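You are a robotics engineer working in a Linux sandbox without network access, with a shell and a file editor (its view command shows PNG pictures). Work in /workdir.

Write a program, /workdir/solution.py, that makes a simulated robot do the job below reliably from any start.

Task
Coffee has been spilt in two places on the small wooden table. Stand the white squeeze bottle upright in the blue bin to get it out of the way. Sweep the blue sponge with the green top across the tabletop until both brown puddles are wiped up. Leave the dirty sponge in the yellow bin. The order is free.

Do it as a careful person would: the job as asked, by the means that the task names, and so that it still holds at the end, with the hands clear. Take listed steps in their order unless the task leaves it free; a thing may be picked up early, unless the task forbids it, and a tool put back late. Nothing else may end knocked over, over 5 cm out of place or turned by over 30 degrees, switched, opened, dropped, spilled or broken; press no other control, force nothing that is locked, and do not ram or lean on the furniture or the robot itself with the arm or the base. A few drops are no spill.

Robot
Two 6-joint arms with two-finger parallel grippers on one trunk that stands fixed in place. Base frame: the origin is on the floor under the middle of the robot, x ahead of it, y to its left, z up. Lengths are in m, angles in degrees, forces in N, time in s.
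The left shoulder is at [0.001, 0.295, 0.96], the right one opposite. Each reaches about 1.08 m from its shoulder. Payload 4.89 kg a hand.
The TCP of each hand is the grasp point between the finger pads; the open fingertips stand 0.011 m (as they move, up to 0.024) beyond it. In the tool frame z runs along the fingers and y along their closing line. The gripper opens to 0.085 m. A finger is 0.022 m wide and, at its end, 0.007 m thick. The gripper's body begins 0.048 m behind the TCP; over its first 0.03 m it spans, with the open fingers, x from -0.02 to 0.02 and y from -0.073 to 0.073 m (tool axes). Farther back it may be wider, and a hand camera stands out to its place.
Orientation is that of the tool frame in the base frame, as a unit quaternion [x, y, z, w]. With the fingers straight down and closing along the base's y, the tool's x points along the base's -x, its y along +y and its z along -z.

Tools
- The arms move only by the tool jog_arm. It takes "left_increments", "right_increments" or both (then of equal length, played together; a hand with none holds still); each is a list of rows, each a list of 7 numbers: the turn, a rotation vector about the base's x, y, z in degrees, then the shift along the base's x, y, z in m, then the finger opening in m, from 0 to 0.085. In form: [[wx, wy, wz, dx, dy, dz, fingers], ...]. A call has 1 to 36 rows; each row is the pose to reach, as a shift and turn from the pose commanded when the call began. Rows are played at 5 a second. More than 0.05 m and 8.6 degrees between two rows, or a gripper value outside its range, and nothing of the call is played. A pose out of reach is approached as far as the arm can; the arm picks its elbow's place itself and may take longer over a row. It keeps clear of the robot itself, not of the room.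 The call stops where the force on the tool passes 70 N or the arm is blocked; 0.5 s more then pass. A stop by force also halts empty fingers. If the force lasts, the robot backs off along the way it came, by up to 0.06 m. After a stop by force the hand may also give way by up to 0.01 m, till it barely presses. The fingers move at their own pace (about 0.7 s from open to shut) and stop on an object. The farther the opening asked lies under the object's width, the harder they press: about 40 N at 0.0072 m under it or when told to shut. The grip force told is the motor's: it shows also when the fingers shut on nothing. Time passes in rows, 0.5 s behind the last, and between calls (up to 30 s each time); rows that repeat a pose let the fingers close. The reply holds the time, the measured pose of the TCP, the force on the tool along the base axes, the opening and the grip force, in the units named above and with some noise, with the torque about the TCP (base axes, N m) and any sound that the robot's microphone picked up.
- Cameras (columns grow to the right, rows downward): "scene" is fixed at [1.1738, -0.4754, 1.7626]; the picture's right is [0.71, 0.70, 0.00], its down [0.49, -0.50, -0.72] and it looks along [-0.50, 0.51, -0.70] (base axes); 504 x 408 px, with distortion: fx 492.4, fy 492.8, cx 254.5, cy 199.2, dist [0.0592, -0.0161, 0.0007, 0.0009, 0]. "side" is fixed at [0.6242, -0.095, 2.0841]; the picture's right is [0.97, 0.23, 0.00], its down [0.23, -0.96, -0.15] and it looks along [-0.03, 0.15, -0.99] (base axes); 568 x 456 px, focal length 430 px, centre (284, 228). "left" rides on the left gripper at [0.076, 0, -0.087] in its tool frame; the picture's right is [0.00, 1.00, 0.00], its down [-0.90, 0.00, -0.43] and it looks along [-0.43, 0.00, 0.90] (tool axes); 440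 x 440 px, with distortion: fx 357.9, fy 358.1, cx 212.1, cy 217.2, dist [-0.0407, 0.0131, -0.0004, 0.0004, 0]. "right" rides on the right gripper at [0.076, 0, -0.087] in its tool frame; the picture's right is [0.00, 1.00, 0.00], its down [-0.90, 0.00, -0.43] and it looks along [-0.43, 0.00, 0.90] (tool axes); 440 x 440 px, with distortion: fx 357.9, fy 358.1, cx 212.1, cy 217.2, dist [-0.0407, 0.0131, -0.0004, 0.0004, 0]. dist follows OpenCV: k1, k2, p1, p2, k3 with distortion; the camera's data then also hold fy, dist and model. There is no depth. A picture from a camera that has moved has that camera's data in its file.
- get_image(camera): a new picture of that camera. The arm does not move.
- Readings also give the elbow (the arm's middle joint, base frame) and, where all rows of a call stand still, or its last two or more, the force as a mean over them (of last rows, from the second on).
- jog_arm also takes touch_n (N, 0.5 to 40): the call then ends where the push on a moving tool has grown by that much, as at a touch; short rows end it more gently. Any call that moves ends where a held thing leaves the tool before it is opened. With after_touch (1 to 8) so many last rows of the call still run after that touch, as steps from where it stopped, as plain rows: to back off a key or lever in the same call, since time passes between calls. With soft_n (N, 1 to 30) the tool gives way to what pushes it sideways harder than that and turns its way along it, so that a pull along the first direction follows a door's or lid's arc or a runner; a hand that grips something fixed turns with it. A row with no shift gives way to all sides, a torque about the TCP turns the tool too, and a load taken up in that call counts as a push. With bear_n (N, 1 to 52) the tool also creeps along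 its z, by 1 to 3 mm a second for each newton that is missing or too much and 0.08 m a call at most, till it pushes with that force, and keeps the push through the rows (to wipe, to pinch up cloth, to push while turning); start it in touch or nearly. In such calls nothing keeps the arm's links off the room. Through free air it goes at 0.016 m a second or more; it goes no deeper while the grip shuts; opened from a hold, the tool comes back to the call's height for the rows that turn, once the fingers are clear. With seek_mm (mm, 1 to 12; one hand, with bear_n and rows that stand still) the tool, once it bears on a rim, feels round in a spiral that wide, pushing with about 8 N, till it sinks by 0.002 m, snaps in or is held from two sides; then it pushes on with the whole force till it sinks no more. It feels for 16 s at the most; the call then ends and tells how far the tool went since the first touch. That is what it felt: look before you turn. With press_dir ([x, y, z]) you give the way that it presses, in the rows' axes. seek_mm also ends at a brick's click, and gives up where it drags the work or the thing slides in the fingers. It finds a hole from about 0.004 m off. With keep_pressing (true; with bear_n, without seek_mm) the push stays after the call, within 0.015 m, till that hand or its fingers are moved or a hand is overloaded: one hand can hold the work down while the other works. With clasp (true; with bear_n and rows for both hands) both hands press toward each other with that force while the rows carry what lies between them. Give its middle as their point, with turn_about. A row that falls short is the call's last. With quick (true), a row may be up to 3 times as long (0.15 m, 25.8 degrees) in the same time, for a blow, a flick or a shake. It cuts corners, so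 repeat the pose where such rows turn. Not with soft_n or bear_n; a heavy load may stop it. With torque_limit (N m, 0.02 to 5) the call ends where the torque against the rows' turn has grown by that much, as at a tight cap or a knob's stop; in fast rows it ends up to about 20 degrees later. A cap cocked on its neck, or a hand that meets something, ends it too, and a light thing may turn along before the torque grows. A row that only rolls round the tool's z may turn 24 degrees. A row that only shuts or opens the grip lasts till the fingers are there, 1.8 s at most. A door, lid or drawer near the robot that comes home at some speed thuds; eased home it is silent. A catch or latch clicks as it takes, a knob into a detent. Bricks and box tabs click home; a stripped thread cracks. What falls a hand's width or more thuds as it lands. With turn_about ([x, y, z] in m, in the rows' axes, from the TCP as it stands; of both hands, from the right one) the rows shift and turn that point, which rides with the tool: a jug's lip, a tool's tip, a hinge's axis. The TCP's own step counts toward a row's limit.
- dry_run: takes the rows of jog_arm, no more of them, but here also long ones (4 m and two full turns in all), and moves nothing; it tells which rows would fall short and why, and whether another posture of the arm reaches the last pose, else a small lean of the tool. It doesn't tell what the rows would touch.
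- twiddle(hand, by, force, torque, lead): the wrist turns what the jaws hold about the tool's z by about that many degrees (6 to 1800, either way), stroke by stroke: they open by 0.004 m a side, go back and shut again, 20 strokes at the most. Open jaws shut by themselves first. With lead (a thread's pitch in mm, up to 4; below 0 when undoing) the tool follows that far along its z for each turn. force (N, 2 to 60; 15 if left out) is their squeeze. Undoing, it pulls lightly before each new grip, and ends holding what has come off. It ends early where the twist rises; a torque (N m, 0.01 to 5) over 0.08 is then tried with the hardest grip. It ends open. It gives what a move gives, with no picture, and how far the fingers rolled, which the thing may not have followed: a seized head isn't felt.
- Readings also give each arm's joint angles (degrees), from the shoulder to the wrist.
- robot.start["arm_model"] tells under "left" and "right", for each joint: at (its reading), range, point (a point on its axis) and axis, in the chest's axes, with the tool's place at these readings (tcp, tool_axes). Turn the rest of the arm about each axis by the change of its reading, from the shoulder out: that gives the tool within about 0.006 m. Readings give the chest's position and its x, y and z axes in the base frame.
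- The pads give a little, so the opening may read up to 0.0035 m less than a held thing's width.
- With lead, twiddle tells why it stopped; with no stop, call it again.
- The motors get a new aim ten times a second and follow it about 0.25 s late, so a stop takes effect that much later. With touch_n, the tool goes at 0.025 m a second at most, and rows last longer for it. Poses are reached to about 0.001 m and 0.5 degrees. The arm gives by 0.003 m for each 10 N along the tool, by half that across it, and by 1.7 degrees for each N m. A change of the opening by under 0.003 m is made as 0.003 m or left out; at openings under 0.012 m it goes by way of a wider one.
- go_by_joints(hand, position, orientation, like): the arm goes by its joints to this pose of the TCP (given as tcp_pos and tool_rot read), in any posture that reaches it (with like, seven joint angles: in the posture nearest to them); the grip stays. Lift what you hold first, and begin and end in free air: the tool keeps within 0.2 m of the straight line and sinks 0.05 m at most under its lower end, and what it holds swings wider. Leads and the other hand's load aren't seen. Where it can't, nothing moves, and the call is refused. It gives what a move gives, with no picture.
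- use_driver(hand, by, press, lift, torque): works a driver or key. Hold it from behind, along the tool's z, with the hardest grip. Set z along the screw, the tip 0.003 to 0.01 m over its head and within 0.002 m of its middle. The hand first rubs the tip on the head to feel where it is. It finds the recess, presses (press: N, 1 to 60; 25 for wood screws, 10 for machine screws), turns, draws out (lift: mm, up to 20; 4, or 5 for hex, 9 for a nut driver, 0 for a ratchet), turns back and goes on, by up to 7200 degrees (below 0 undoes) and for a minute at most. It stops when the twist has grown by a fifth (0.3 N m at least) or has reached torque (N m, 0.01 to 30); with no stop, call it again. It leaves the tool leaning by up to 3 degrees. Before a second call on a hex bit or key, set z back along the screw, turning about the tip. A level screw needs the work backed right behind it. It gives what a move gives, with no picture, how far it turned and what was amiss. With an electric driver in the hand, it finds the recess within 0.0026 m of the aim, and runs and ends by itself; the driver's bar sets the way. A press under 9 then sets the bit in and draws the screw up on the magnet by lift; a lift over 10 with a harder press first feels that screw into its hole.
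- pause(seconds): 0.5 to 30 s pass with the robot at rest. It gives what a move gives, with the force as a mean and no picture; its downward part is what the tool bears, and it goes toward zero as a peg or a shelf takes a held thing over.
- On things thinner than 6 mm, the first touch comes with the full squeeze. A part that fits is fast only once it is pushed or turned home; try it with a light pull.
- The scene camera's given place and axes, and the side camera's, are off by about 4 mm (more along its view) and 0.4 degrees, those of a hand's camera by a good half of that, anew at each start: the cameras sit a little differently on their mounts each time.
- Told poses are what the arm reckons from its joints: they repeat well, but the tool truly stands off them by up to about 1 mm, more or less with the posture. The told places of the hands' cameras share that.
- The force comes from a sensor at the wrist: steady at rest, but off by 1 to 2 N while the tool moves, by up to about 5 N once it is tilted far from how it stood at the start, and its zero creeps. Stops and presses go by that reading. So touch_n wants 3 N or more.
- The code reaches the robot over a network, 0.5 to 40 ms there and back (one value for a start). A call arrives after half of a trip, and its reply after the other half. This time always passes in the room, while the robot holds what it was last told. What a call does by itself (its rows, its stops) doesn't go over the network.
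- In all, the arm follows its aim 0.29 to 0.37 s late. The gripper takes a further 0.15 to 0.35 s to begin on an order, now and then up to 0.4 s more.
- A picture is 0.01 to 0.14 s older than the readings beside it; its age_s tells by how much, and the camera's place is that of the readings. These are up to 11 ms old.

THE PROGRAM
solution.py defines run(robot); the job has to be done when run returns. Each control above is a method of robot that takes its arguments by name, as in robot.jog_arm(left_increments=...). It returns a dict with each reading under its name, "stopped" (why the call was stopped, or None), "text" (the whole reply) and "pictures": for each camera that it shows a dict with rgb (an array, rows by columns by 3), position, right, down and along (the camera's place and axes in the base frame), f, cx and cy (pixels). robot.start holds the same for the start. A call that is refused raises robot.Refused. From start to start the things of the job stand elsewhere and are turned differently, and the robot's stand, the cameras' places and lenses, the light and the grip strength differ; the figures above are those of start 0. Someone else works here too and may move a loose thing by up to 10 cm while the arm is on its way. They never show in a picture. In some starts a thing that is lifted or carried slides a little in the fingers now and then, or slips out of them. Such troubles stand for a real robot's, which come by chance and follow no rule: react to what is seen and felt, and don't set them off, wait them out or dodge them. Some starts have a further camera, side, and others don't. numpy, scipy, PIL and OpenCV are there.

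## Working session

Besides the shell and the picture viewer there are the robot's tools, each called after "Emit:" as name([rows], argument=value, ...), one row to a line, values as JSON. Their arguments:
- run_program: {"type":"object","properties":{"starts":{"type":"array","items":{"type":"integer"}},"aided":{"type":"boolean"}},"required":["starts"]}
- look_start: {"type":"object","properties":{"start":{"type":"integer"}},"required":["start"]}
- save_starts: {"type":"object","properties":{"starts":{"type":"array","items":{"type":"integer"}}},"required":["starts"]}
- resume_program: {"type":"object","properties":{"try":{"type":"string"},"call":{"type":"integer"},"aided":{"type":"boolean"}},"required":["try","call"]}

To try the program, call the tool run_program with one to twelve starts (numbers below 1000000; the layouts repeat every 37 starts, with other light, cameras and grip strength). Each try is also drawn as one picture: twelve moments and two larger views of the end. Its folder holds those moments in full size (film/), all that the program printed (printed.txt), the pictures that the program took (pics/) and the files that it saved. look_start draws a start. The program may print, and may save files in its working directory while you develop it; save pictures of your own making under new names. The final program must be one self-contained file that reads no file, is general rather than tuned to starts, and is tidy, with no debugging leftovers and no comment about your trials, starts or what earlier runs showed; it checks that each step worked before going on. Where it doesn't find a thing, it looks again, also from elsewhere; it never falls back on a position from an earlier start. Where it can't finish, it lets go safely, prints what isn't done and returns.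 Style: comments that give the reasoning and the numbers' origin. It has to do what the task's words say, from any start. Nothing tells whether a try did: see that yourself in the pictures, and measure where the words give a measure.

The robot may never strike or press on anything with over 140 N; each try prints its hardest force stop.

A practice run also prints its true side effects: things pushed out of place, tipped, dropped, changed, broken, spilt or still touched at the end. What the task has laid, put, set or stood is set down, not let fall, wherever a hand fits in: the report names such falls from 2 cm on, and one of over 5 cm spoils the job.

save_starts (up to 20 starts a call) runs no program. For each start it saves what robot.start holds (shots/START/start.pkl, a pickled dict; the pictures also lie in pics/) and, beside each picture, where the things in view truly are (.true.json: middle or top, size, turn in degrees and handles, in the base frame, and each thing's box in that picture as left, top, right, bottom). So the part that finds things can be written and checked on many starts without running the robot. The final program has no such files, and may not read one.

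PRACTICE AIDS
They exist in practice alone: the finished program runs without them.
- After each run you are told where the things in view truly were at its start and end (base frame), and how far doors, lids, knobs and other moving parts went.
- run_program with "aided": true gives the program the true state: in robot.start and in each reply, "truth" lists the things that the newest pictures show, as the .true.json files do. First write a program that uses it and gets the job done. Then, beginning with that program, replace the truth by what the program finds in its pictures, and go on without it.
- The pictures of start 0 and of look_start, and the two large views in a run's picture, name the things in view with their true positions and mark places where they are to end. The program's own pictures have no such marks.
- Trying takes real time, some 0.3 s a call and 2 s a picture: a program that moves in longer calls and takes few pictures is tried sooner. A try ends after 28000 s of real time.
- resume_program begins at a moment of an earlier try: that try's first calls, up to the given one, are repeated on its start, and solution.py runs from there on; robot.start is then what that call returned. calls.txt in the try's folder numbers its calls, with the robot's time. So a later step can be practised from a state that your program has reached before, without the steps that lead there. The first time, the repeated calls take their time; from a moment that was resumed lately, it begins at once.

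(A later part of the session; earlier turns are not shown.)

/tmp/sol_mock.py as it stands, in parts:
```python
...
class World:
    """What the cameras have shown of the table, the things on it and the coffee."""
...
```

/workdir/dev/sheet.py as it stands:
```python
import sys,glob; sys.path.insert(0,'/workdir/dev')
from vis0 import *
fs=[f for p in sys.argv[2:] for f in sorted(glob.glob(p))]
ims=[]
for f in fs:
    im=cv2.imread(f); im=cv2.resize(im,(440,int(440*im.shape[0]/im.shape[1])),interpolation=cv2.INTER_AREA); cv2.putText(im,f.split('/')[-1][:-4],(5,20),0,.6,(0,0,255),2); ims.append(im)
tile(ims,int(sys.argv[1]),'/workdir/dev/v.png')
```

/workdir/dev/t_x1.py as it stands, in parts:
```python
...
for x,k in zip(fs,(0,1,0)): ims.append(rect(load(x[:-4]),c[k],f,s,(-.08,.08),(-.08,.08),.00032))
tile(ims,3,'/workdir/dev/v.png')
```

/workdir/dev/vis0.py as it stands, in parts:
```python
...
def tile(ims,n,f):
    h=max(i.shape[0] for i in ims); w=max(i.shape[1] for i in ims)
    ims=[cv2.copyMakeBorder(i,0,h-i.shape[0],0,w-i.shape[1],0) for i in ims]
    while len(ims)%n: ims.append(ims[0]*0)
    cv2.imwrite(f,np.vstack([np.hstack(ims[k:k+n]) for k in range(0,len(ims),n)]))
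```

```bash
cd /workdir/dev && cat > build.sh <<'EOF'
cd /workdir/dev && cat a_head.py b_geom.py c_view.py d_world.py e_hand.py f_job.py $1 > ../solution.py
EOF
sh build.sh; export OMP_NUM_THREADS=1; (python3 mock.py 0 $(seq 3 19) > m1.txt &  python3 mock.py 0 $(seq 20 23) 26 27 $(seq 29 36) > m2.txt; wait); cat m1.txt m2.txt | sed 's/True \[True, True\] True True True/ok/; s/ s[-0-9]*//g; s/ L[lr]//g' | paste -sd' ' | sed 's/ \([0-9]*: \)/\n\1/g' | sed 's/\(\[drop[^]]*\]\) \1 \1/\1/'
```

```text
3: ok    170s 56c 11l cpu8 pick:l:bo:55/0.122/h20 down:h20 pick:l:sp:45/0.033/h302 [drop l 22]
4: ok    184s 60c 12l cpu7 pick:l:bo:55/0.122/h20 down:h20 pick:l:sp:45/0.033/h-29 [drop l 27]
5: ok    227s 75c 15l cpu7 pick:l:bo:55/0.122/h10 down:h10 pick:r:sp:45/0.033/h64 down:h30 aside pick:l:sp:45/0.033/h30 [drop l 24]
6: ok    193s 64c 12l cpu6 pick:l:bo:55/0.122/h270 down:h270 pick:l:sp:45/0.033/h-14 [drop l 23]
7: ok    209s 68c 14l cpu8 pick:l:bo:55/0.122/h20 down:h0 pick:r:sp:45/0.033/h83 down:h90 aside pick:l:sp:45/0.033/h270 [drop l 25]
8: ok    223s 69c 13l cpu7 pick:l:bo:55/0.122/h10 down:h0 pick:r:sp:45/0.033/h78 [drop r 21] [drop r 21] [drop r 29] [drop r 29]
9: ok    200s 67c 13l cpu7 pick:l:bo:55/0.122/h10 down:h10 pick:r:sp:45/0.033/h137 down:h120 aside pick:l:sp:45/0.033/h300 [drop l 17]
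10: ok    182s 59c 13l cpu6 pick:l:bo:55/0.122/h10 down:h10 pick:l:sp:45/0.033/h301 [drop l 23]
11: ok    198s 64c 11l cpu7 pick:l:bo:55/0.122/h10 down:h-0 NOROUTE NOROUTE pick:l:sp:45/0.033/h260 [drop l 24]
12: ok    184s 59c 12l cpu8 pick:l:bo:55/0.122/h10 down:h10 pick:l:sp:45/0.033/h6 [drop l 27]
13: ok    185s 60c 12l cpu7 pick:l:bo:55/0.122/h10 down:h10 pick:l:sp:45/0.033/h-22 [drop l 22]
14: ok    189s 61c 12l cpu6 pick:l:bo:55/0.122/h250 down:h250 pick:l:sp:45/0.033/h192 [drop l 20]
15: ok    157s 50c 12l cpu6 pick:l:bo:55/0.122/h20 down:h0 pick:l:sp:45/0.033/h40 [drop l 14]
16: ok    162s 52c 13l cpu6 pick:l:bo:55/0.122/h10 down:h10 pick:l:sp:45/0.033/h90 [drop l 17]
17: ok    186s 62c 14l cpu5 pick:l:bo:55/0.122/h280 down:h280 pick:r:sp:45/0.033/h140 down:h120 aside pick:l:sp:45/0.033/h300 [drop l 32]
18: ok    268s 87c 14l cpu10 pick:l:bo:55/0.122/h10 down:h10 cov0.99 pick:l:sp:45/0.033/h0 down:h-30 aside pick:r:sp:45/0.033/h330 cov0.99 NOROUTElow NOROUTElow [drop r 19]
19: ok    169s 56c 12l cpu6 pick:l:bo:55/0.122/h20 down:h10 pick:l:sp:45/0.033/h246 [drop l 17] {'route': 0.9, 'plan_bottle': 0.4, 'look_at': 0.2, 'pick': 1.3, 'plan_hop': 0.1, 'set_down': 0, 'plan_strokes': 1.3, 'plan_discard': 0.3, 'put_aside': 0.2}
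20: ok    158s 53c 13l cpu7 pick:l:bo:55/0.122/h-0 down:h0 pick:l:sp:45/0.033/h57 [drop l 30]
21: ok    203s 67c 14l cpu7 pick:l:bo:55/0.122/h20 down:h20 pick:r:sp:45/0.033/h102 down:h120 aside pick:l:sp:45/0.033/h300 [drop l 34]
22: ok    202s 67c 14l cpu8 pick:l:bo:55/0.122/h250 down:h250 pick:r:sp:45/0.033/h327 down:h345 aside pick:l:sp:45/0.033/h-15 [drop l 27] [drop l 27]
23: ok    170s 53c 11l cpu7 pick:l:bo:55/0.122/h20 down:h20 pick:l:sp:45/0.033/h4 [drop l 16]
26: ok    230s 73c 12l cpu9 pick:l:bo:55/0.122/h-0 down:h0 pick:r:sp:45/0.033/h103 NOROUTElow NOROUTElow [drop r 19] [drop r 19] NOROUTE [drop r 19]
27: ok    160s 51c 12l cpu6 pick:l:bo:55/0.122/h10 down:h10 pick:l:sp:45/0.033/h302 [drop l 35]
29: ok    214s 68c 14l cpu6 pick:l:bo:55/0.122/h10 down:h0 pick:r:sp:45/0.033/h147 down:h120 aside pick:l:sp:45/0.033/h300 [drop l 29]
30: ok    215s 72c 15l cpu7 pick:l:bo:55/0.122/h40 down:h40 pick:l:sp:0/0.035/h175 down:h240 aside pick:r:sp:45/0.033/h60 [drop r 14]
31: ok    169s 55c 11l cpu7 pick:l:bo:55/0.122/h10 down:h10 pick:l:sp:45/0.033/h284 [drop l 12]
32: ok    191s 63c 11l cpu11 pick:r:bo:55/0.122/h-0 down:h0 pick:r:sp:45/0.033/h62 NOROUTElow NOROUTElow [drop r 12]
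33: ok    180s 59c 11l cpu7 pick:l:bo:55/0.122/h30 down:h30 pick:l:sp:45/0.033/h14 [drop l 33]
34: ok    256s 83c 13l cpu11 pick:l:bo:55/0.122/h10 down:h0 pick:r:sp:45/0.033/h97 NOROUTElow NOROUTElow NOROUTElow NOROUTElow [drop r 14]
35: ok    232s 77c 14l cpu9 pick:l:bo:55/0.122/h250 NOROUTElow NOROUTElow down:h260 pick:r:sp:45/0.033/h329 down:h345 aside pick:l:sp:45/0.033/h-15 [drop l 12]
36: ok    156s 51c 12l cpu7 pick:l:bo:55/0.122/h260 down:h260 pick:l:sp:45/0.033/h210 [drop l 14] {'route': 1.1, 'plan_bottle': 0.4, 'look_at': 0.2, 'pick': 0.2, 'plan_hop': 0.2, 'set_down': 0, 'plan_strokes': 1.6, 'plan_discard': 0.4, 'put_aside': 0.2}
```

Emit:
run_program(starts=[1,4])

```text
start 1: the program ran to its end; ended at 187 s after 94 calls; force stops 0; side effects: none; picture: runs/010_start1/film.png
truly, at the start (base frame, m): squeeze bottle middle [0.691, -0.073, 1.0], turned -66.0 degrees; parts bin middle [0.774, -0.166, 0.955], turned -135.0 degrees; sponge middle [0.46, -0.054, 0.916]; reject cell bin middle [0.983, 0.085, 0.945], turned -134.0 degrees
truly, at the end (base frame, m): squeeze bottle middle [0.774, -0.162, 1.004], turned -64.0 degrees; parts bin middle [0.774, -0.166, 0.955], turned -135.0 degrees; sponge middle [0.977, 0.085, 0.92]; reject cell bin middle [0.983, 0.085, 0.945], turned -134.0 degrees
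True [True, True] True True True

start 4: the program ran to its end; ended at 201 s after 97 calls; force stops 0; side effects: none; picture: runs/010_start4/film.png
truly, at the start (base frame, m): squeeze bottle middle [0.452, 0.084, 1.0], turned 145.0 degrees; parts bin middle [0.827, -0.096, 0.955], turned -40.0 degrees; sponge middle [0.617, -0.217, 0.916]; reject cell bin middle [1.011, 0.02, 0.945], turned 46.0 degrees
truly, at the end (base frame, m): squeeze bottle middle [0.826, -0.093, 1.004], turned 144.0 degrees; parts bin middle [0.827, -0.096, 0.955], turned -40.0 degrees; sponge middle [1.016, 0.04, 0.92]; reject cell bin middle [1.011, 0.02, 0.945], turned 46.0 degrees
True [True, True] True True True
```

View /workdir/runs/010_start4/film.png

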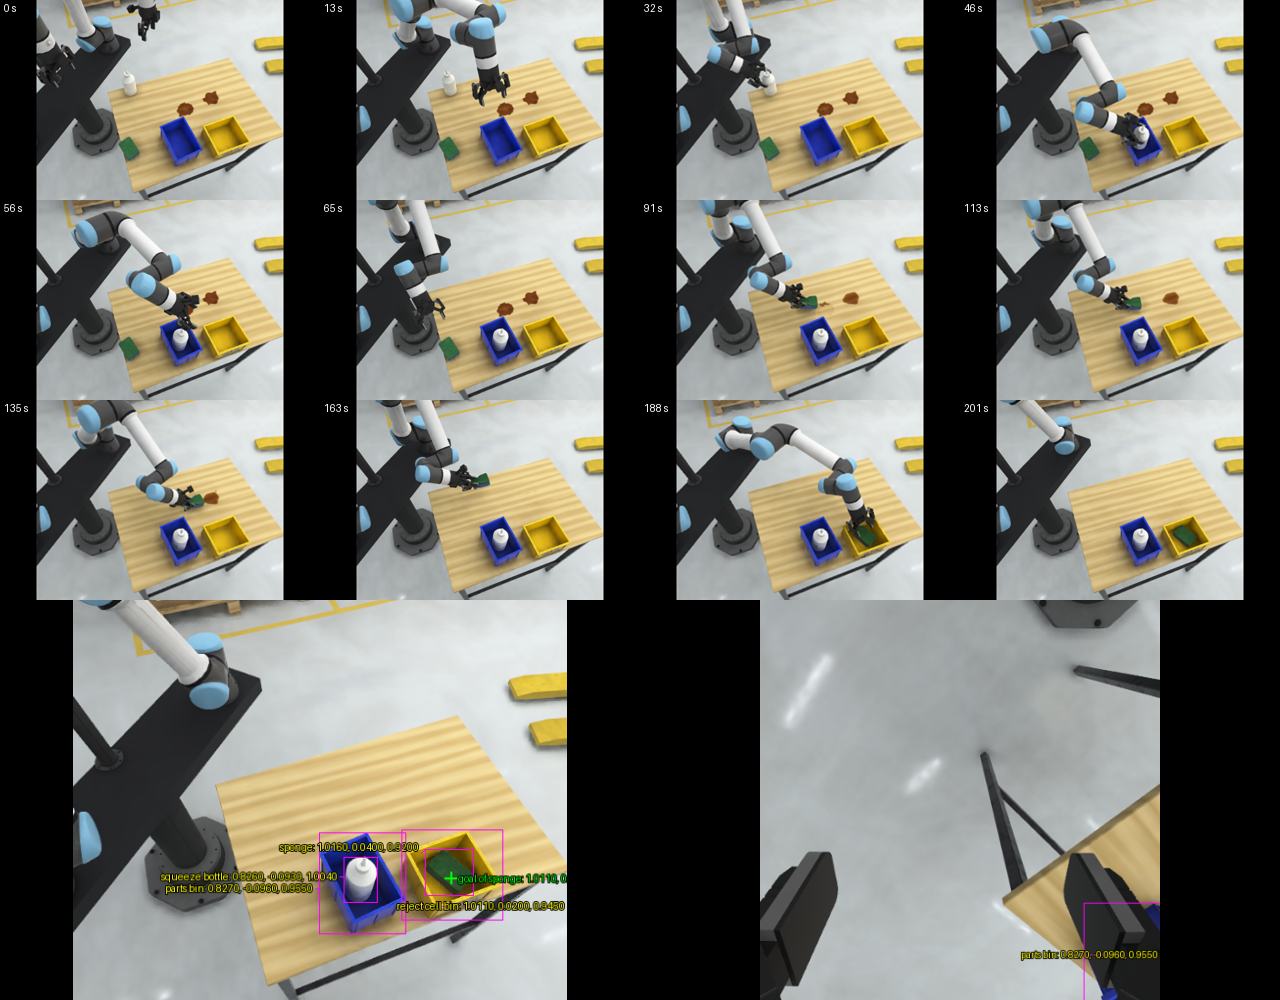

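```bash
cd /workdir; cat runs/010_start4/printed.txt; head -5 runs/010_start4/calls.txt; ls runs/010_start4/film; ls runs/010_start4/pics | grep -c png
```

```text
True [True, True] True True True
1 4.2 s jog_arm
2 7.2 s jog_arm
3 13.3 s jog_arm
4 13.3 s get_image
5 13.4 s get_image
00_0s.png
01_13s.png
02_32s.png
03_46s.png
04_56s.png
05_65s.png
06_91s.png
07_113s.png
08_135s.png
09_163s.png
10_188s.png
11_201s.png
42
```

```bash
cd /workdir/dev && cat > z_log.py <<'EOF'


# ---- dev only
import sys, time, builtins, pickle
LOG=open('log.txt','w'); NOW={'t':0,'n':0}
def log(*a): print(f"{NOW['t']:6.1f} #{NOW['n']}",*a,file=LOG,flush=True)
def fmt(x):
    if isinstance(x,np.ndarray): return str(x.round(3).tolist()) if x.size<=6 else f'<{x.shape}>'
    if isinstance(x,Hand): return x.name
    if isinstance(x,(World,)): return ''
    if isinstance(x,Grip): return f'G{tuple(round(float(v),3) for v in x)}'
    if isinstance(x,(list,tuple)): return '['+' '.join(map(fmt,x[:4]))+']'
    if isinstance(x,float): return f'{x:.3f}'
    return str(x)
def spy(name,obj=None,before=False):
    f=getattr(obj,name) if obj else globals()[name]
    def g(*a,**k):
        if before: log('>',name,*map(fmt,a))
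        t=time.process_time(); r=f(*a,**k)
        if not before: log(name,*map(fmt,a),'->',fmt(r),f'({time.process_time()-t:.1f})')
        return r
    setattr(obj,name,g) if obj else globals().__setitem__(name,g)
for n in ('go','pick','set_down','let_go','back_off','look_at'): spy(n,Hand,True)
for n in ('feel_to','bearing'): spy(n,Hand)
for n in ('plan_bottle','plan_hop','plan_discard'): spy(n)
for n in ('sweep','put_aside','recover','pass_on'): spy(n,None,True)
_take=World.take_in; LAST={}
def take_in(w,p):
    t=time.process_time(); _take(w,p); now={k:fmt(t.place) for k,t in w.things.items()}
    log('LOOK',list(p),{k:now.get(k) for k in {*now,*LAST} if now.get(k)!=LAST.get(k)},'coffee',w.coffee.sum() if hasattr(w,'coffee') else None,f'({time.process_time()-t:.1f})'); LAST.clear(); LAST.update(now)
World.take_in=take_in
_print=print
def print(*a,**k):
    _print(*a,**k)
    if 'file' not in k: log('PRINT',*a)
class Spy:
    def __init__(s,r): s.r=r; s.start=r.start; s.Refused=r.Refused; s.tr={}
    def __getattr__(s,n):
        def f(**k):
            r=getattr(s.r,n)(**k); NOW['n']+=1; NOW['t']=r.get('t',NOW['t'])
            if r.get('stopped') and 'as much as was asked' not in r['stopped']: log('STOP',r['stopped'])
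            for line in r['text'].split('\n'):
                if 'sound' in line or 'heard' in line: log('SOUND',line)
            for t in r.get('truth') or []:
                c=np.array(t['centre'])
                if n=='get_image' and np.abs(s.tr.get(t['name'],0)-c).max()>.002: s.tr[t['name']]=c; log('   TRUE',t['name'],t['centre'],t.get('yaw'),t.get('tilt'))
            return r
        return f
_run=run
def run(robot): _run(Spy(robot))
EOF
sh build.sh z_log.py
```

```text
(no output)
```

Emit:
run_program(starts=[0,2,3,5,6,7,8,9,10,11,12,13])

```text
start 0: the program ran to its end; ended at 199 s after 95 calls; force stops 0; side effects: none; picture: runs/011_start0/film.png
truly, at the start (base frame, m): squeeze bottle middle [0.41, -0.023, 1.0], turned 88.0 degrees; parts bin middle [0.793, -0.181, 0.955], turned 54.0 degrees; sponge middle [0.517, -0.108, 0.916]; reject cell bin middle [0.997, 0.101, 0.945], turned -161.0 degrees
truly, at the end (base frame, m): squeeze bottle middle [0.793, -0.183, 1.004], turned 88.0 degrees; parts bin middle [0.793, -0.181, 0.955], turned 54.0 degrees; sponge middle [1.001, 0.091, 0.92]; reject cell bin middle [0.997, 0.101, 0.945], turned -161.0 degrees
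True [True, True] True True True

start 2: the program ran to its end; ended at 199 s after 110 calls; force stops 0; side effects: none; picture: runs/011_start2/film.png
truly, at the start (base frame, m): squeeze bottle middle [0.643, 0.087, 1.0], turned 41.0 degrees; parts bin middle [0.783, -0.211, 0.955], turned -90.0 degrees; sponge middle [0.886, -0.063, 0.916]; reject cell bin middle [1.003, 0.077, 0.945], turned -19.0 degrees
truly, at the end (base frame, m): squeeze bottle middle [0.78, -0.21, 1.004], turned 40.0 degrees; parts bin middle [0.783, -0.211, 0.955], turned -90.0 degrees; sponge middle [0.998, 0.084, 0.92]; reject cell bin middle [1.003, 0.077, 0.945], turned -19.0 degrees
True [True, True] True True True

start 3: the program ran to its end; ended at 209 s after 97 calls; force stops 0; side effects: none; picture: runs/011_start3/film.png
truly, at the start (base frame, m): squeeze bottle middle [0.697, -0.107, 1.0], turned -57.0 degrees; parts bin middle [0.883, -0.029, 0.955], turned 149.0 degrees; sponge middle [0.729, -0.298, 0.916]; reject cell bin middle [1.036, 0.162, 0.945], turned -128.0 degrees
truly, at the end (base frame, m): squeeze bottle middle [0.884, -0.028, 1.004], turned -58.0 degrees; parts bin middle [0.883, -0.029, 0.955], turned 149.0 degrees; sponge middle [1.034, 0.167, 0.92]; reject cell bin middle [1.036, 0.162, 0.945], turned -128.0 degrees
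True [True, True] True True True

start 5: the program ran to its end; ended at 241 s after 115 calls; force stops 0; side effects: none; picture: runs/011_start5/film.png
truly, at the start (base frame, m): squeeze bottle middle [0.547, -0.06, 1.0], turned 146.0 degrees; parts bin middle [0.807, -0.148, 0.955], turned 137.0 degrees; sponge middle [0.708, -0.259, 0.916]; reject cell bin middle [1.021, 0.019, 0.945], turned 147.0 degrees
truly, at the end (base frame, m): squeeze bottle middle [0.808, -0.148, 1.004], turned 145.0 degrees; parts bin middle [0.807, -0.148, 0.955], turned 137.0 degrees; sponge middle [1.004, 0.01, 0.92]; reject cell bin middle [1.021, 0.019, 0.945], turned 147.0 degrees
True [True, True] True True True

start 6: the program ran to its end; ended at 199 s after 94 calls; force stops 0; side effects: none; picture: runs/011_start6/film.png
truly, at the start (base frame, m): squeeze bottle middle [0.698, -0.036, 1.0], turned 26.0 degrees; parts bin middle [0.839, -0.088, 0.955], turned -148.0 degrees; sponge middle [0.639, -0.226, 0.916]; reject cell bin middle [1.071, 0.233, 0.945], turned 54.0 degrees
truly, at the end (base frame, m): squeeze bottle middle [0.838, -0.089, 1.004], turned 25.0 degrees; parts bin middle [0.839, -0.088, 0.955], turned -148.0 degrees; sponge middle [1.078, 0.255, 0.92]; reject cell bin middle [1.071, 0.233, 0.945], turned 54.0 degrees
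True [True, True] True True True

start 7: the program ran to its end; ended at 268 s after 138 calls; force stops 0; side effects: none; picture: runs/011_start7/film.png
truly, at the start (base frame, m): squeeze bottle middle [0.508, 0.132, 1.0], turned -55.0 degrees; parts bin middle [0.831, -0.06, 0.955], turned 45.0 degrees; sponge middle [0.651, -0.169, 0.916]; reject cell bin middle [1.023, 0.111, 0.945], turned 117.0 degrees
truly, at the end (base frame, m): squeeze bottle middle [0.828, -0.061, 1.004], turned -62.0 degrees; parts bin middle [0.831, -0.06, 0.955], turned 45.0 degrees; sponge middle [1.025, 0.088, 0.92]; reject cell bin middle [1.023, 0.111, 0.945], turned 117.0 degrees
Trouble: the bottle has slid down in the fingers
True [True, True] True True True

start 8: the program ran to its end; ended at 232 s after 103 calls; force stops 0; side effects: none; picture: runs/011_start8/film.png
truly, at the start (base frame, m): squeeze bottle middle [0.595, 0.004, 1.0], turned 80.0 degrees; parts bin middle [0.756, -0.237, 0.955], turned -40.0 degrees; sponge middle [0.462, -0.107, 0.916]; reject cell bin middle [1.003, -0.073, 0.945], turned -116.0 degrees
truly, at the end (base frame, m): squeeze bottle middle [0.765, -0.235, 1.004], turned 70.0 degrees; parts bin middle [0.766, -0.233, 0.955], turned -44.0 degrees; sponge middle [1.011, -0.092, 0.92]; reject cell bin middle [1.003, -0.073, 0.945], turned -116.0 degrees
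True [True, True] True True True

start 9: the program ran to its end; ended at 238 s after 113 calls; force stops 0; side effects: none; picture: runs/011_start9/film.png
truly, at the start (base frame, m): squeeze bottle middle [0.499, 0.07, 1.0], turned 153.0 degrees; parts bin middle [0.807, -0.03, 0.955], turned -42.0 degrees; sponge middle [0.603, -0.2, 0.916]; reject cell bin middle [1.029, 0.25, 0.945], turned 44.0 degrees
truly, at the end (base frame, m): squeeze bottle middle [0.807, -0.032, 1.004], turned 155.0 degrees; parts bin middle [0.807, -0.03, 0.955], turned -42.0 degrees; sponge middle [1.041, 0.267, 0.92]; reject cell bin middle [1.029, 0.25, 0.945], turned 44.0 degrees
True [True, True] True True True

start 10: the program ran to its end; ended at 202 s after 95 calls; force stops 0; side effects: none; picture: runs/011_start10/film.png
truly, at the start (base frame, m): squeeze bottle middle [0.711, 0.014, 1.0], turned -164.0 degrees; parts bin middle [0.8, -0.114, 0.955], turned -124.0 degrees; sponge middle [0.523, -0.099, 0.916]; reject cell bin middle [1.029, 0.103, 0.945], turned -73.0 degrees
truly, at the end (base frame, m): squeeze bottle middle [0.799, -0.114, 1.004], turned -164.0 degrees; parts bin middle [0.8, -0.114, 0.955], turned -124.0 degrees; sponge middle [1.026, 0.078, 0.92]; reject cell bin middle [1.029, 0.103, 0.945], turned -73.0 degrees
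True [True, True] True True True

start 11: the program ran to its end; ended at 225 s after 102 calls; force stops 0; side effects: none; picture: runs/011_start11/film.png
truly, at the start (base frame, m): squeeze bottle middle [0.666, 0.086, 1.0], turned -119.0 degrees; parts bin middle [0.948, 0.0, 0.955], turned -136.0 degrees; sponge middle [0.769, -0.237, 0.916]; reject cell bin middle [1.07, 0.182, 0.945], turned -175.0 degrees
truly, at the end (base frame, m): squeeze bottle middle [0.947, 0.004, 1.004], turned -128.0 degrees; parts bin middle [0.948, 0.0, 0.955], turned -136.0 degrees; sponge middle [1.061, 0.171, 0.92]; reject cell bin middle [1.07, 0.182, 0.945], turned -175.0 degrees
True [True, True] True True True

start 12: the program ran to its end; ended at 200 s after 100 calls; force stops 0; side effects: none; picture: runs/011_start12/film.png
truly, at the start (base frame, m): squeeze bottle middle [0.371, 0.001, 1.0], turned 73.0 degrees; parts bin middle [0.728, -0.102, 0.955], turned -130.0 degrees; sponge middle [0.461, -0.117, 0.916]; reject cell bin middle [0.986, 0.032, 0.945], turned -71.0 degrees
truly, at the end (base frame, m): squeeze bottle middle [0.731, -0.101, 1.004], turned 73.0 degrees; parts bin middle [0.728, -0.102, 0.955], turned -130.0 degrees; sponge middle [0.986, 0.009, 0.92]; reject cell bin middle [0.986, 0.032, 0.945], turned -71.0 degrees
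True [True, True] True True True

start 13: the program ran to its end; ended at 188 s after 90 calls; force stops 0; side effects: none; picture: runs/011_start13/film.png
truly, at the start (base frame, m): squeeze bottle middle [0.53, 0.052, 1.0], turned 96.0 degrees; parts bin middle [0.812, -0.108, 0.955], turned 135.0 degrees; sponge middle [0.697, -0.26, 0.916]; reject cell bin middle [1.022, 0.129, 0.945], turned 121.0 degrees
truly, at the end (base frame, m): squeeze bottle middle [0.812, -0.109, 1.004], turned 97.0 degrees; parts bin middle [0.812, -0.108, 0.955], turned 135.0 degrees; sponge middle [1.021, 0.107, 0.92]; reject cell bin middle [1.022, 0.129, 0.945], turned 121.0 degrees
True [True, True] True True True
```

```bash
cd /workdir; cut -c1-220 runs/011_start8/log.txt | head -40; echo ------; cut -c1-220 runs/011_start7/log.txt | head -45
```

```text
   0.0 #0 LOOK ['scene', 'right', 'left', 'side'] {'table': '[0.815, 0.035, 0.9, 44.869, 0.0]', 'yellow': '[1.004, -0.075, 0.9, 63.45, 0.0]', 'bottle': '[0.596, 0.005, 0.9, 0.0, 0.0]', 'sponge': '[0.463, -0.107, 0.916, 7
   0.0 #0 > go left [0.36, 0.47, 1.28, 180.0, 0.0, 0.0]
   4.5 #1 > go right [0.36, -0.47, 1.28, 180.0, 0.0, 0.0]
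   7.7 #2 plan_bottle  -> [left G(55.0, 0.122, 0.0, 0.058) [0.758, -0.238, 1.026, 0.0, 55.0, 0.0]] (0.3)
   7.7 #2 > look_at left <(16, 3)> blue
   7.7 #2 > go left [0.729, -0.074, 1.157, 280.0, 45.0, 0.0]
  13.5 #6 LOOK ['scene', 'side', 'left'] {'bottle': '[0.595, 0.008, 0.9, 0.0, 0.0]', 'blue': '[0.755, -0.238, 0.9, 139.762, 0.0]'} coffee 1879 (0.2)
  13.5 #6 plan_bottle  -> [left G(55.0, 0.122, 0.0, 0.058) [0.755, -0.238, 1.026, 0.0, 55.0, 0.0]] (0.3)
  13.5 #6 > pick left bottle G(55.0, 0.122, 0.0, 0.058) [0.755, -0.238, 1.026, 0.0, 55.0, 0.0]
  13.5 #6 > go left [0.498, -0.009, 1.091, 10.0, 55.0, 0.0]
  24.8 #11 LOOK ['scene', 'side', 'left'] {'bottle': '[0.597, 0.004, 0.9, 0.0, 0.0]', 'sponge': '[0.461, -0.11, 0.916, 78.825, 0.0]'} coffee 1868 (0.3)
  31.7 #13 feel_to left [0.597, 0.004, 1.022, 10.0, 55.0, 0.0] -> False (0.0)
  36.4 #16 bearing left -> 2.730 (0.0)
  36.4 #16 plan_hop left -> [[0.648, -0.148, 1.052, 0.0, 55.0, 0.0] [0.755, -0.238, 1.026, 0.0, 55.0, 0.0]] (0.1)
  36.4 #16 > go left [0.648, -0.148, 1.052, 0.0, 55.0, 0.0]
  38.5 #20 LOOK ['scene', 'side', 'left'] {'bottle': None, 'blue': '[0.757, -0.239, 0.9, 141.262, 0.0]'} coffee 1886 (0.2)
  38.5 #20 plan_hop left -> [[0.65, -0.149, 1.052, 0.0, 55.0, 0.0] [0.757, -0.239, 1.026, 0.0, 55.0, 0.0]] (0.1)
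  39.9 #21 bearing left -> 3.460 (0.0)
  44.2 #22 > set_down left [0.757, -0.239, 1.026, 0.0, 55.0, 0.0]
  47.2 #23 feel_to left [0.757, -0.239, 1.02, 0.0, 55.0, 0.0] -> True (0.0)
  47.2 #23 > let_go left 0.085
  49.5 #24 > back_off left
  52.4 #28 LOOK ['scene', 'side', 'left'] {'yellow': '[1.004, -0.073, 0.9, 64.35, 0.0]', 'bottle': '[0.758, -0.239, 0.9, -0.004, 0.0]', 'sponge': '[0.458, -0.116, 0.916, 78.225, 0.0]'} coffee 1886 (0.3)
  52.4 #28 > look_at right <(16, 3)> yellow
  52.4 #28 > go right [0.92, -0.216, 1.142, 60.0, 45.0, 0.0]
  52.4 #28 > go left [0.36, 0.47, 1.28, 180.0, 0.0, 0.0]
  66.9 #34 LOOK ['scene', 'side', 'right'] {'yellow': '[1.004, -0.07, 0.9, 64.65, 0.0]', 'sponge': '[0.462, -0.11, 0.916, 78.225, 0.0]'} coffee 1815 (0.2)
  66.9 #34 > look_at left <(521, 3)>
  66.9 #34 > go left [0.722, 0.106, 1.083, 280.0, 0.0, 0.0]
  66.9 #34 > go right [0.36, -0.47, 1.28, 180.0, 0.0, 0.0]
  77.7 #39 LOOK ['scene', 'side', 'left'] {} coffee 1826 (0.2)
  77.7 #39 > look_at left <(1560, 3)>
  77.7 #39 > go left [0.862, 0.237, 1.055, 320.0, 25.0, 0.0]
  80.9 #43 LOOK ['scene', 'side', 'left'] {} coffee 1847 (0.2)
  80.9 #43 > pick right sponge G(45.0, 0.033, 0.026, 0.034) [0.687, -0.065, 0.941, 45.0, 45.0, 0.0]
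  80.9 #43 > go right [0.439, -0.218, 1.018, 78.225, 45.0, 0.0]
  80.9 #43 > go left [0.36, 0.47, 1.28, 180.0, 0.0, 0.0]
  92.7 #48 LOOK ['scene', 'side', 'right'] {'sponge': '[0.464, -0.106, 0.916, 78.225, 0.0]'} coffee 1847 (0.2)
  99.6 #50 feel_to right [0.458, -0.131, 0.933, 78.225, 45.0, 0.0] -> False (0.0)
 103.7 #52 > sweep right [0.687, -0.065, 0.941, 45.0, 45.0, 0.0] [0.768, 0.016, 0.941, 45.0, 45.0, 0.0]
------
   0.0 #0 LOOK ['scene', 'right', 'left', 'side'] {'yellow': '[1.023, 0.115, 0.9, 116.55, 0.0]', 'sponge': '[0.652, -0.166, 0.916, 83.212, 0.0]', 'table': '[0.816, 0.11, 0.9, 45.262, 0.0]', 'blue': '[0.831, -0.058, 0.9, 
   0.0 #0 > go left [0.36, 0.47, 1.28, 180.0, 0.0, 0.0]
   4.1 #1 > go right [0.36, -0.47, 1.28, 180.0, 0.0, 0.0]
   7.2 #2 plan_bottle  -> [left G(55.0, 0.122, 0.0, 0.058) [0.831, -0.058, 1.026, 0.0, 55.0, 0.0]] (0.3)
   7.2 #2 > look_at left <(16, 3)> blue
   7.2 #2 > go left [0.783, 0.024, 1.203, 300.0, 25.0, 0.0]
  12.6 #6 LOOK ['scene', 'side', 'left'] {'bottle': None, 'sponge': '[0.652, -0.168, 0.916, 83.212, 0.0]', 'blue': '[0.83, -0.06, 0.9, 44.775, 0.0]'} coffee 1887 (0.5)
  12.6 #6 > look_at right <(9, 3)>
  12.6 #6 > go right [0.724, -0.173, 1.142, 180.0, 0.0, 0.0]
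  12.6 #6 > go left [0.36, 0.47, 1.28, 180.0, 0.0, 0.0]
  22.6 #11 LOOK ['scene', 'side', 'right'] {'bottle': '[0.508, 0.134, 0.9, 0.0, 0.0]', 'sponge': '[0.652, -0.167, 0.916, 84.112, 0.0]', 'blue': '[0.832, -0.058, 0.9, 44.175, 0.0]'} coffee 1887 (0.4)
  22.6 #11 plan_bottle  -> [left G(55.0, 0.122, 0.0, 0.058) [0.832, -0.058, 1.026, 0.0, 55.0, 0.0]] (0.3)
  22.6 #11 > pick left bottle G(55.0, 0.122, 0.0, 0.058) [0.832, -0.058, 1.026, 0.0, 55.0, 0.0]
  22.6 #11 > go left [0.41, 0.134, 1.091, 0.0, 55.0, 0.0]
  22.6 #11 > go right [0.36, -0.47, 1.28, 180.0, 0.0, 0.0]
  36.1 #17 LOOK ['scene', 'side', 'left'] {'bottle': '[0.508, 0.131, 0.9, 0.0, 0.0]'} coffee 1880 (0.2)
  43.0 #19 feel_to left [0.508, 0.131, 1.022, 0.0, 55.0, 0.0] -> False (0.0)
  47.7 #22 bearing left -> 1.030 (0.0)
  47.7 #22 plan_hop left -> [[0.74, 0.019, 1.052, 0.0, 55.0, 0.0] [0.832, -0.058, 1.026, 0.0, 55.0, 0.0]] (0.1)
  47.7 #22 > go left [0.74, 0.019, 1.052, 0.0, 55.0, 0.0]
  51.3 #26 LOOK ['scene', 'side', 'left'] {'yellow': '[1.023, 0.113, 0.9, 117.45, 0.0]', 'bottle': None, 'blue': '[0.831, -0.061, 0.9, 44.475, 0.0]'} coffee 1873 (0.2)
  51.3 #26 plan_hop left -> [[0.739, 0.016, 1.052, 0.0, 55.0, 0.0] [0.831, -0.061, 1.026, 0.0, 55.0, 0.0]] (0.1)
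  52.7 #27 bearing left -> 9.130 (0.0)
  52.7 #27 PRINT Trouble: the bottle has slid down in the fingers
  52.7 #27 > recover  None
  52.7 #27 > put_aside left
  52.7 #27 > go left [0.71, -0.011, 1.052, 0.0, 55.0, 0.0]
  54.7 #28 > set_down left [0.71, -0.011, 1.022, 0.0, 55.0, 0.0]
  55.8 #29 feel_to left [0.71, -0.011, 1.016, 0.0, 55.0, 0.0] -> True (0.0)
  55.8 #29 > let_go left 0.085
  57.6 #30 > back_off left
  60.5 #34 LOOK ['scene', 'side', 'left'] {'bottle': '[0.698, 0.025, 0.9, 0.475, 0.0]', 'blue': '[0.83, -0.061, 0.9, 45.075, 0.0]'} coffee 1865 (0.3)
  60.5 #34 plan_bottle  -> [left G(55.0, 0.122, 0.0, 0.058) [0.83, -0.061, 1.026, 0.0, 55.0, 0.0]] (0.3)
  60.5 #34 > look_at left <(16, 3)> blue
  60.5 #34 > go left [0.664, -0.061, 1.157, 0.0, 45.0, 0.0]
  62.7 #38 LOOK ['scene', 'side', 'left'] {'sponge': '[0.652, -0.17, 0.916, 85.012, 0.0]', 'blue': '[0.831, -0.061, 0.9, 44.475, 0.0]'} coffee 1864 (0.3)
  62.7 #38 plan_bottle  -> [left G(55.0, 0.122, 0.0, 0.058) [0.831, -0.061, 1.026, 0.0, 55.0, 0.0]] (0.3)
  62.7 #38 > pick left bottle G(55.0, 0.122, 0.0, 0.058) [0.831, -0.061, 1.026, 0.0, 55.0, 0.0]
  62.7 #38 > go left [0.6, 0.025, 1.091, 0.0, 55.0, 0.0]
  65.2 #42 LOOK ['scene', 'side', 'left'] {'blue': '[0.83, -0.061, 0.9, 44.775, 0.0]'} coffee 1861 (0.3)
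  72.3 #44 feel_to left [0.698, 0.025, 1.022, 0.0, 55.0, 0.0] -> False (0.0)
  76.9 #47 bearing left -> 1.350 (0.0)
  76.9 #47 plan_hop left -> [[0.738, 0.016, 1.052, 0.0, 55.0, 0.0] [0.83, -0.061, 1.026, 0.0, 55.0, 0.0]] (0.1)
  76.9 #47 > go left [0.738, 0.016, 1.052, 0.0, 55.0, 0.0]
  78.3 #51 LOOK ['scene', 'side', 'left'] {'yellow': '[1.023, 0.112, 0.9, 116.85, 0.0]', 'bottle': None} coffee 1857 (0.2)
```

```bash
cd /workdir && cat > dev/ends.py <<'EOF'
import sys,glob,re; sys.path.insert(0,'/workdir/dev')
from vis0 import *
ims=[]
runs=[d for p in sys.argv[1:] for d in sorted(glob.glob(f'/workdir/runs/{p}_start*'),key=lambda d:int(d.split('start')[1]))]
for d in runs:
    f=sorted(glob.glob(d+'/pics/*_scene.png'))[-1]; im=cv2.imread(f); im=cv2.resize(im,(480,388),interpolation=cv2.INTER_AREA)
    cv2.putText(im,d.split('/')[-1],(5,20),0,.6,(0,0,255),2); ims.append(im)
tile(ims,4,'/workdir/dev/v.png')
EOF
python3 dev/ends.py 011
```

```text
(no output)
```

View /workdir/dev/v.png

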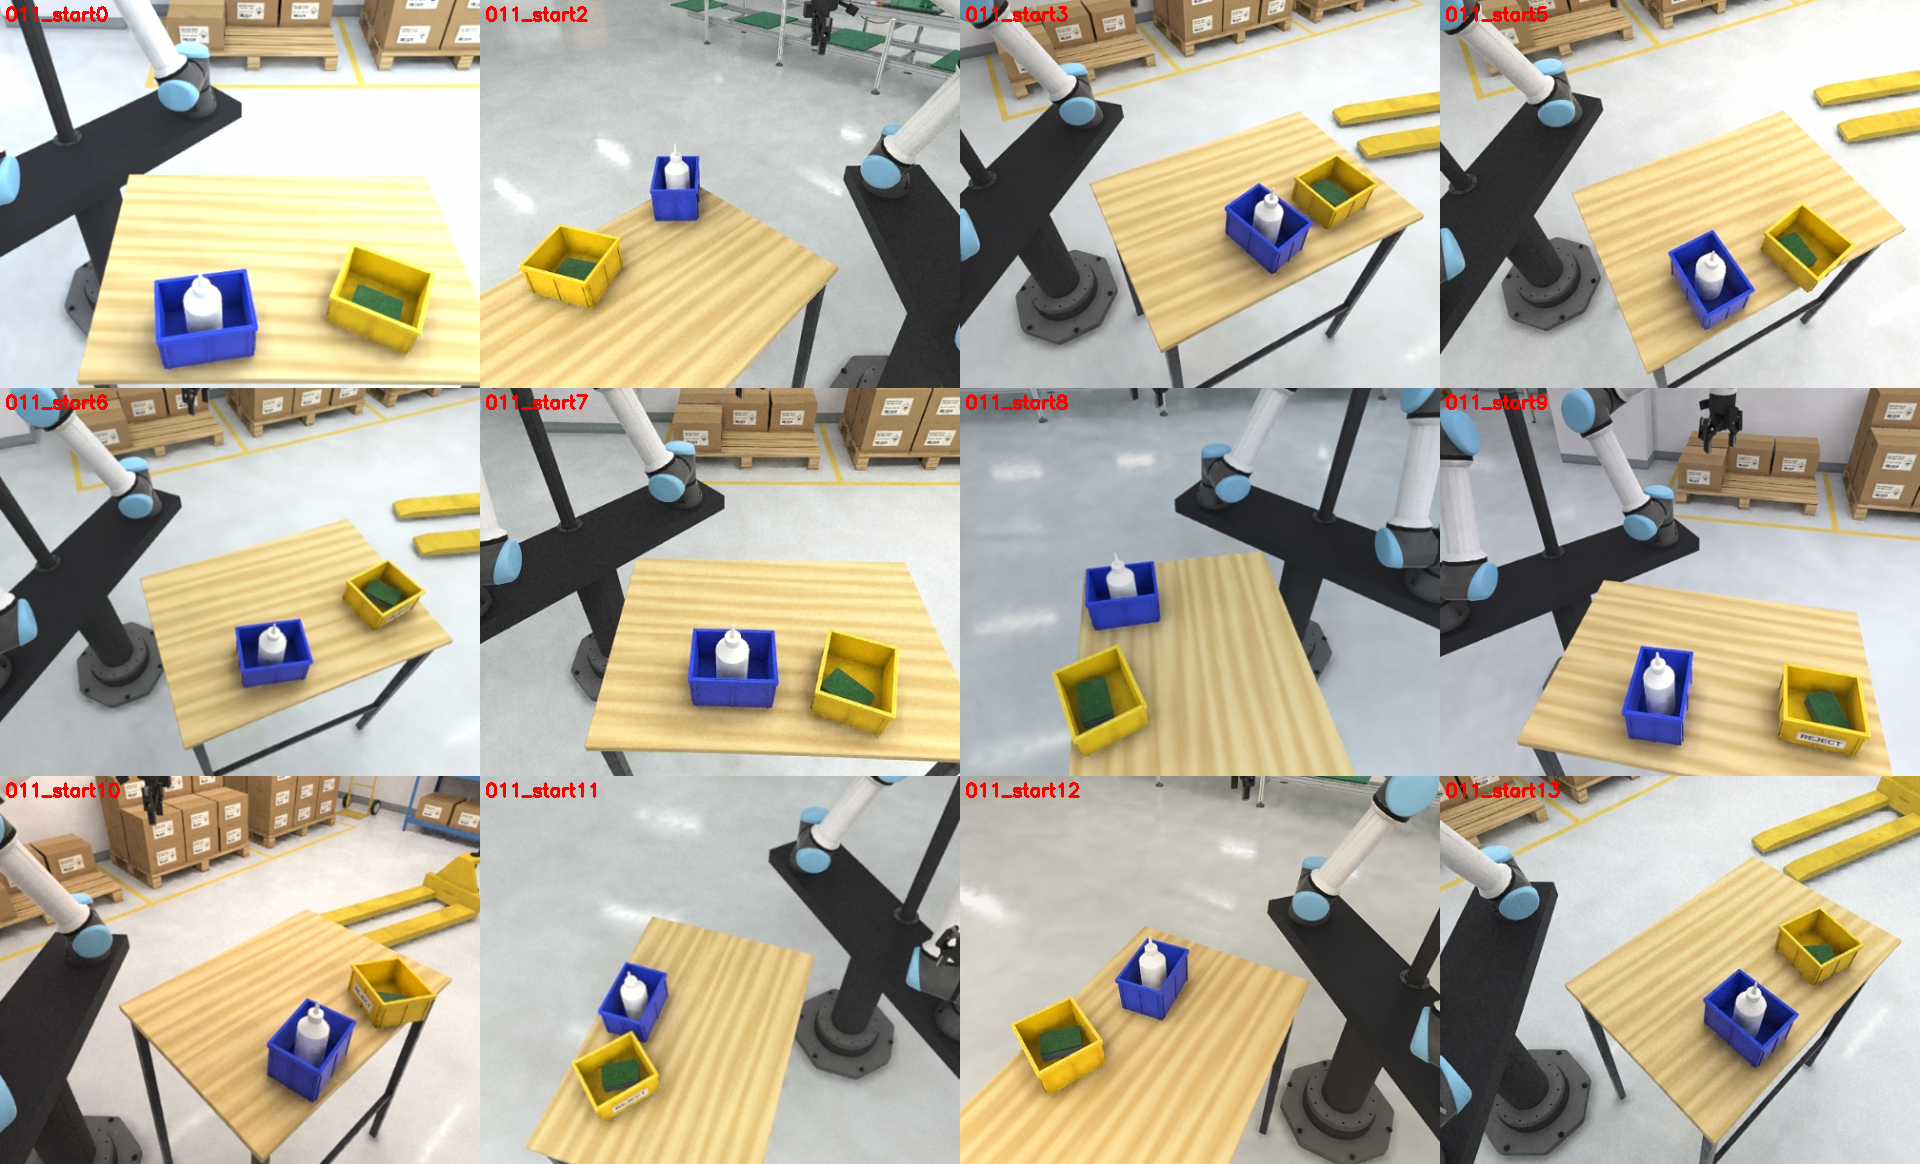

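```bash
cd /workdir && cut -c1-200 runs/011_start8/log.txt | tail -n +41 | grep -v feel_to; python3 dev/sheet.py 4 'runs/011_start7/pics/02[3-7]*.png' 'runs/011_start7/pics/03[2-4]*left.png' 'runs/011_start7/pics/04[89]*.png' 'runs/011_start7/pics/05[0-1]*.png'  'runs/011_start7/pics/04[12]*left.png'
```

```text
 103.7 #52 > go right [0.687, -0.065, 0.971, 45.0, 45.0, 0.0]
 114.2 #55 > sweep right [0.673, -0.034, 0.941, 45.0, 45.0, 0.0] [0.753, 0.047, 0.941, 45.0, 45.0, 0.0]
 114.2 #55 > go right [0.673, -0.034, 0.971, 45.0, 45.0, 0.0]
 123.2 #58 > sweep right [0.752, -0.045, 0.941, 45.0, 45.0, 0.0] [0.786, -0.011, 0.941, 45.0, 45.0, 0.0]
 123.2 #58 > go right [0.752, -0.045, 0.971, 45.0, 45.0, 0.0]
 131.0 #61 > sweep right [0.701, 0.006, 0.941, 45.0, 45.0, 0.0] [0.748, 0.053, 0.941, 45.0, 45.0, 0.0]
 131.0 #61 > go right [0.701, 0.006, 0.971, 45.0, 45.0, 0.0]
 139.2 #64 > look_at right <(3632, 3)>
 139.2 #64 > go right [0.475, -0.06, 1.007, 40.0, 60.0, 0.0]
 142.2 #68 LOOK ['scene', 'side', 'right'] {'bottle': '[0.768, -0.237, 0.9, -0.004, 0.0]', 'sponge': None, 'blue': '[0.768, -0.236, 0.9, 137.362, 0.0]'} coffee 928 (0.2)
 142.2 #68 > sweep right [0.756, 0.157, 0.941, 360.0, 45.0, 0.0] [0.906, 0.157, 0.941, 360.0, 45.0, 0.0]
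 142.2 #68 > go right [0.756, 0.157, 0.971, 360.0, 45.0, 0.0]
 164.1 #73 > sweep right [0.762, 0.189, 0.941, 360.0, 45.0, 0.0] [0.882, 0.189, 0.941, 360.0, 45.0, 0.0]
 164.1 #73 > go right [0.762, 0.189, 0.971, 360.0, 45.0, 0.0]
 173.2 #76 > sweep right [0.756, 0.125, 0.941, 360.0, 45.0, 0.0] [0.906, 0.125, 0.941, 360.0, 45.0, 0.0]
 173.2 #76 > go right [0.756, 0.125, 0.971, 360.0, 45.0, 0.0]
 182.9 #79 > sweep right [0.792, 0.213, 0.941, 360.0, 45.0, 0.0] [0.858, 0.213, 0.941, 360.0, 45.0, 0.0]
 182.9 #79 > go right [0.792, 0.213, 0.971, 360.0, 45.0, 0.0]
 191.2 #82 > look_at right <(3631, 3)>
 191.2 #82 > go right [0.572, 0.185, 1.007, 380.0, 60.0, 0.0]
 194.2 #86 LOOK ['scene', 'side', 'right'] {} coffee 0 (0.2)
 194.2 #86 plan_discard right -> [[1.005, -0.1, 0.97, 70.329, 30.0, -10.0] [0.974, -0.111, 1.077, 70.329, 30.0, -10.0] 0.017] (0.3)
 194.2 #86 plan_discard right -> [[1.005, -0.1, 0.97, 70.329, 30.0, -10.0] [0.974, -0.111, 1.077, 70.329, 30.0, -10.0] 0.017] (0.2)
 194.2 #86 > go right [0.974, -0.111, 1.077, 70.329, 30.0, -10.0]
 209.2 #92 LOOK ['scene', 'side', 'right'] {} coffee 0 (0.4)
 209.2 #92 plan_discard right -> [[1.005, -0.1, 0.97, 70.329, 30.0, -10.0] [0.974, -0.111, 1.077, 70.329, 30.0, -10.0] 0.017] (0.3)
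 209.2 #92 > go right [0.974, -0.111, 1.077, 70.329, 30.0, -10.0]
 217.8 #94 > let_go right 0.068
 223.8 #99 LOOK ['scene', 'side', 'right'] {'yellow': '[1.004, -0.07, 0.9, 64.05, 0.0]', 'sponge': '[1.012, -0.091, 0.916, 55.791, 0.0]'} coffee 0 (0.5)
 223.8 #99 > let_go right
 226.4 #100 > go right [0.36, -0.47, 1.28, 180.0, 0.0, 0.0]
 232.3 #103 LOOK ['scene', 'side'] {} coffee 0 (0.2)
 232.3 #103 PRINT True [True, True] True True True
```

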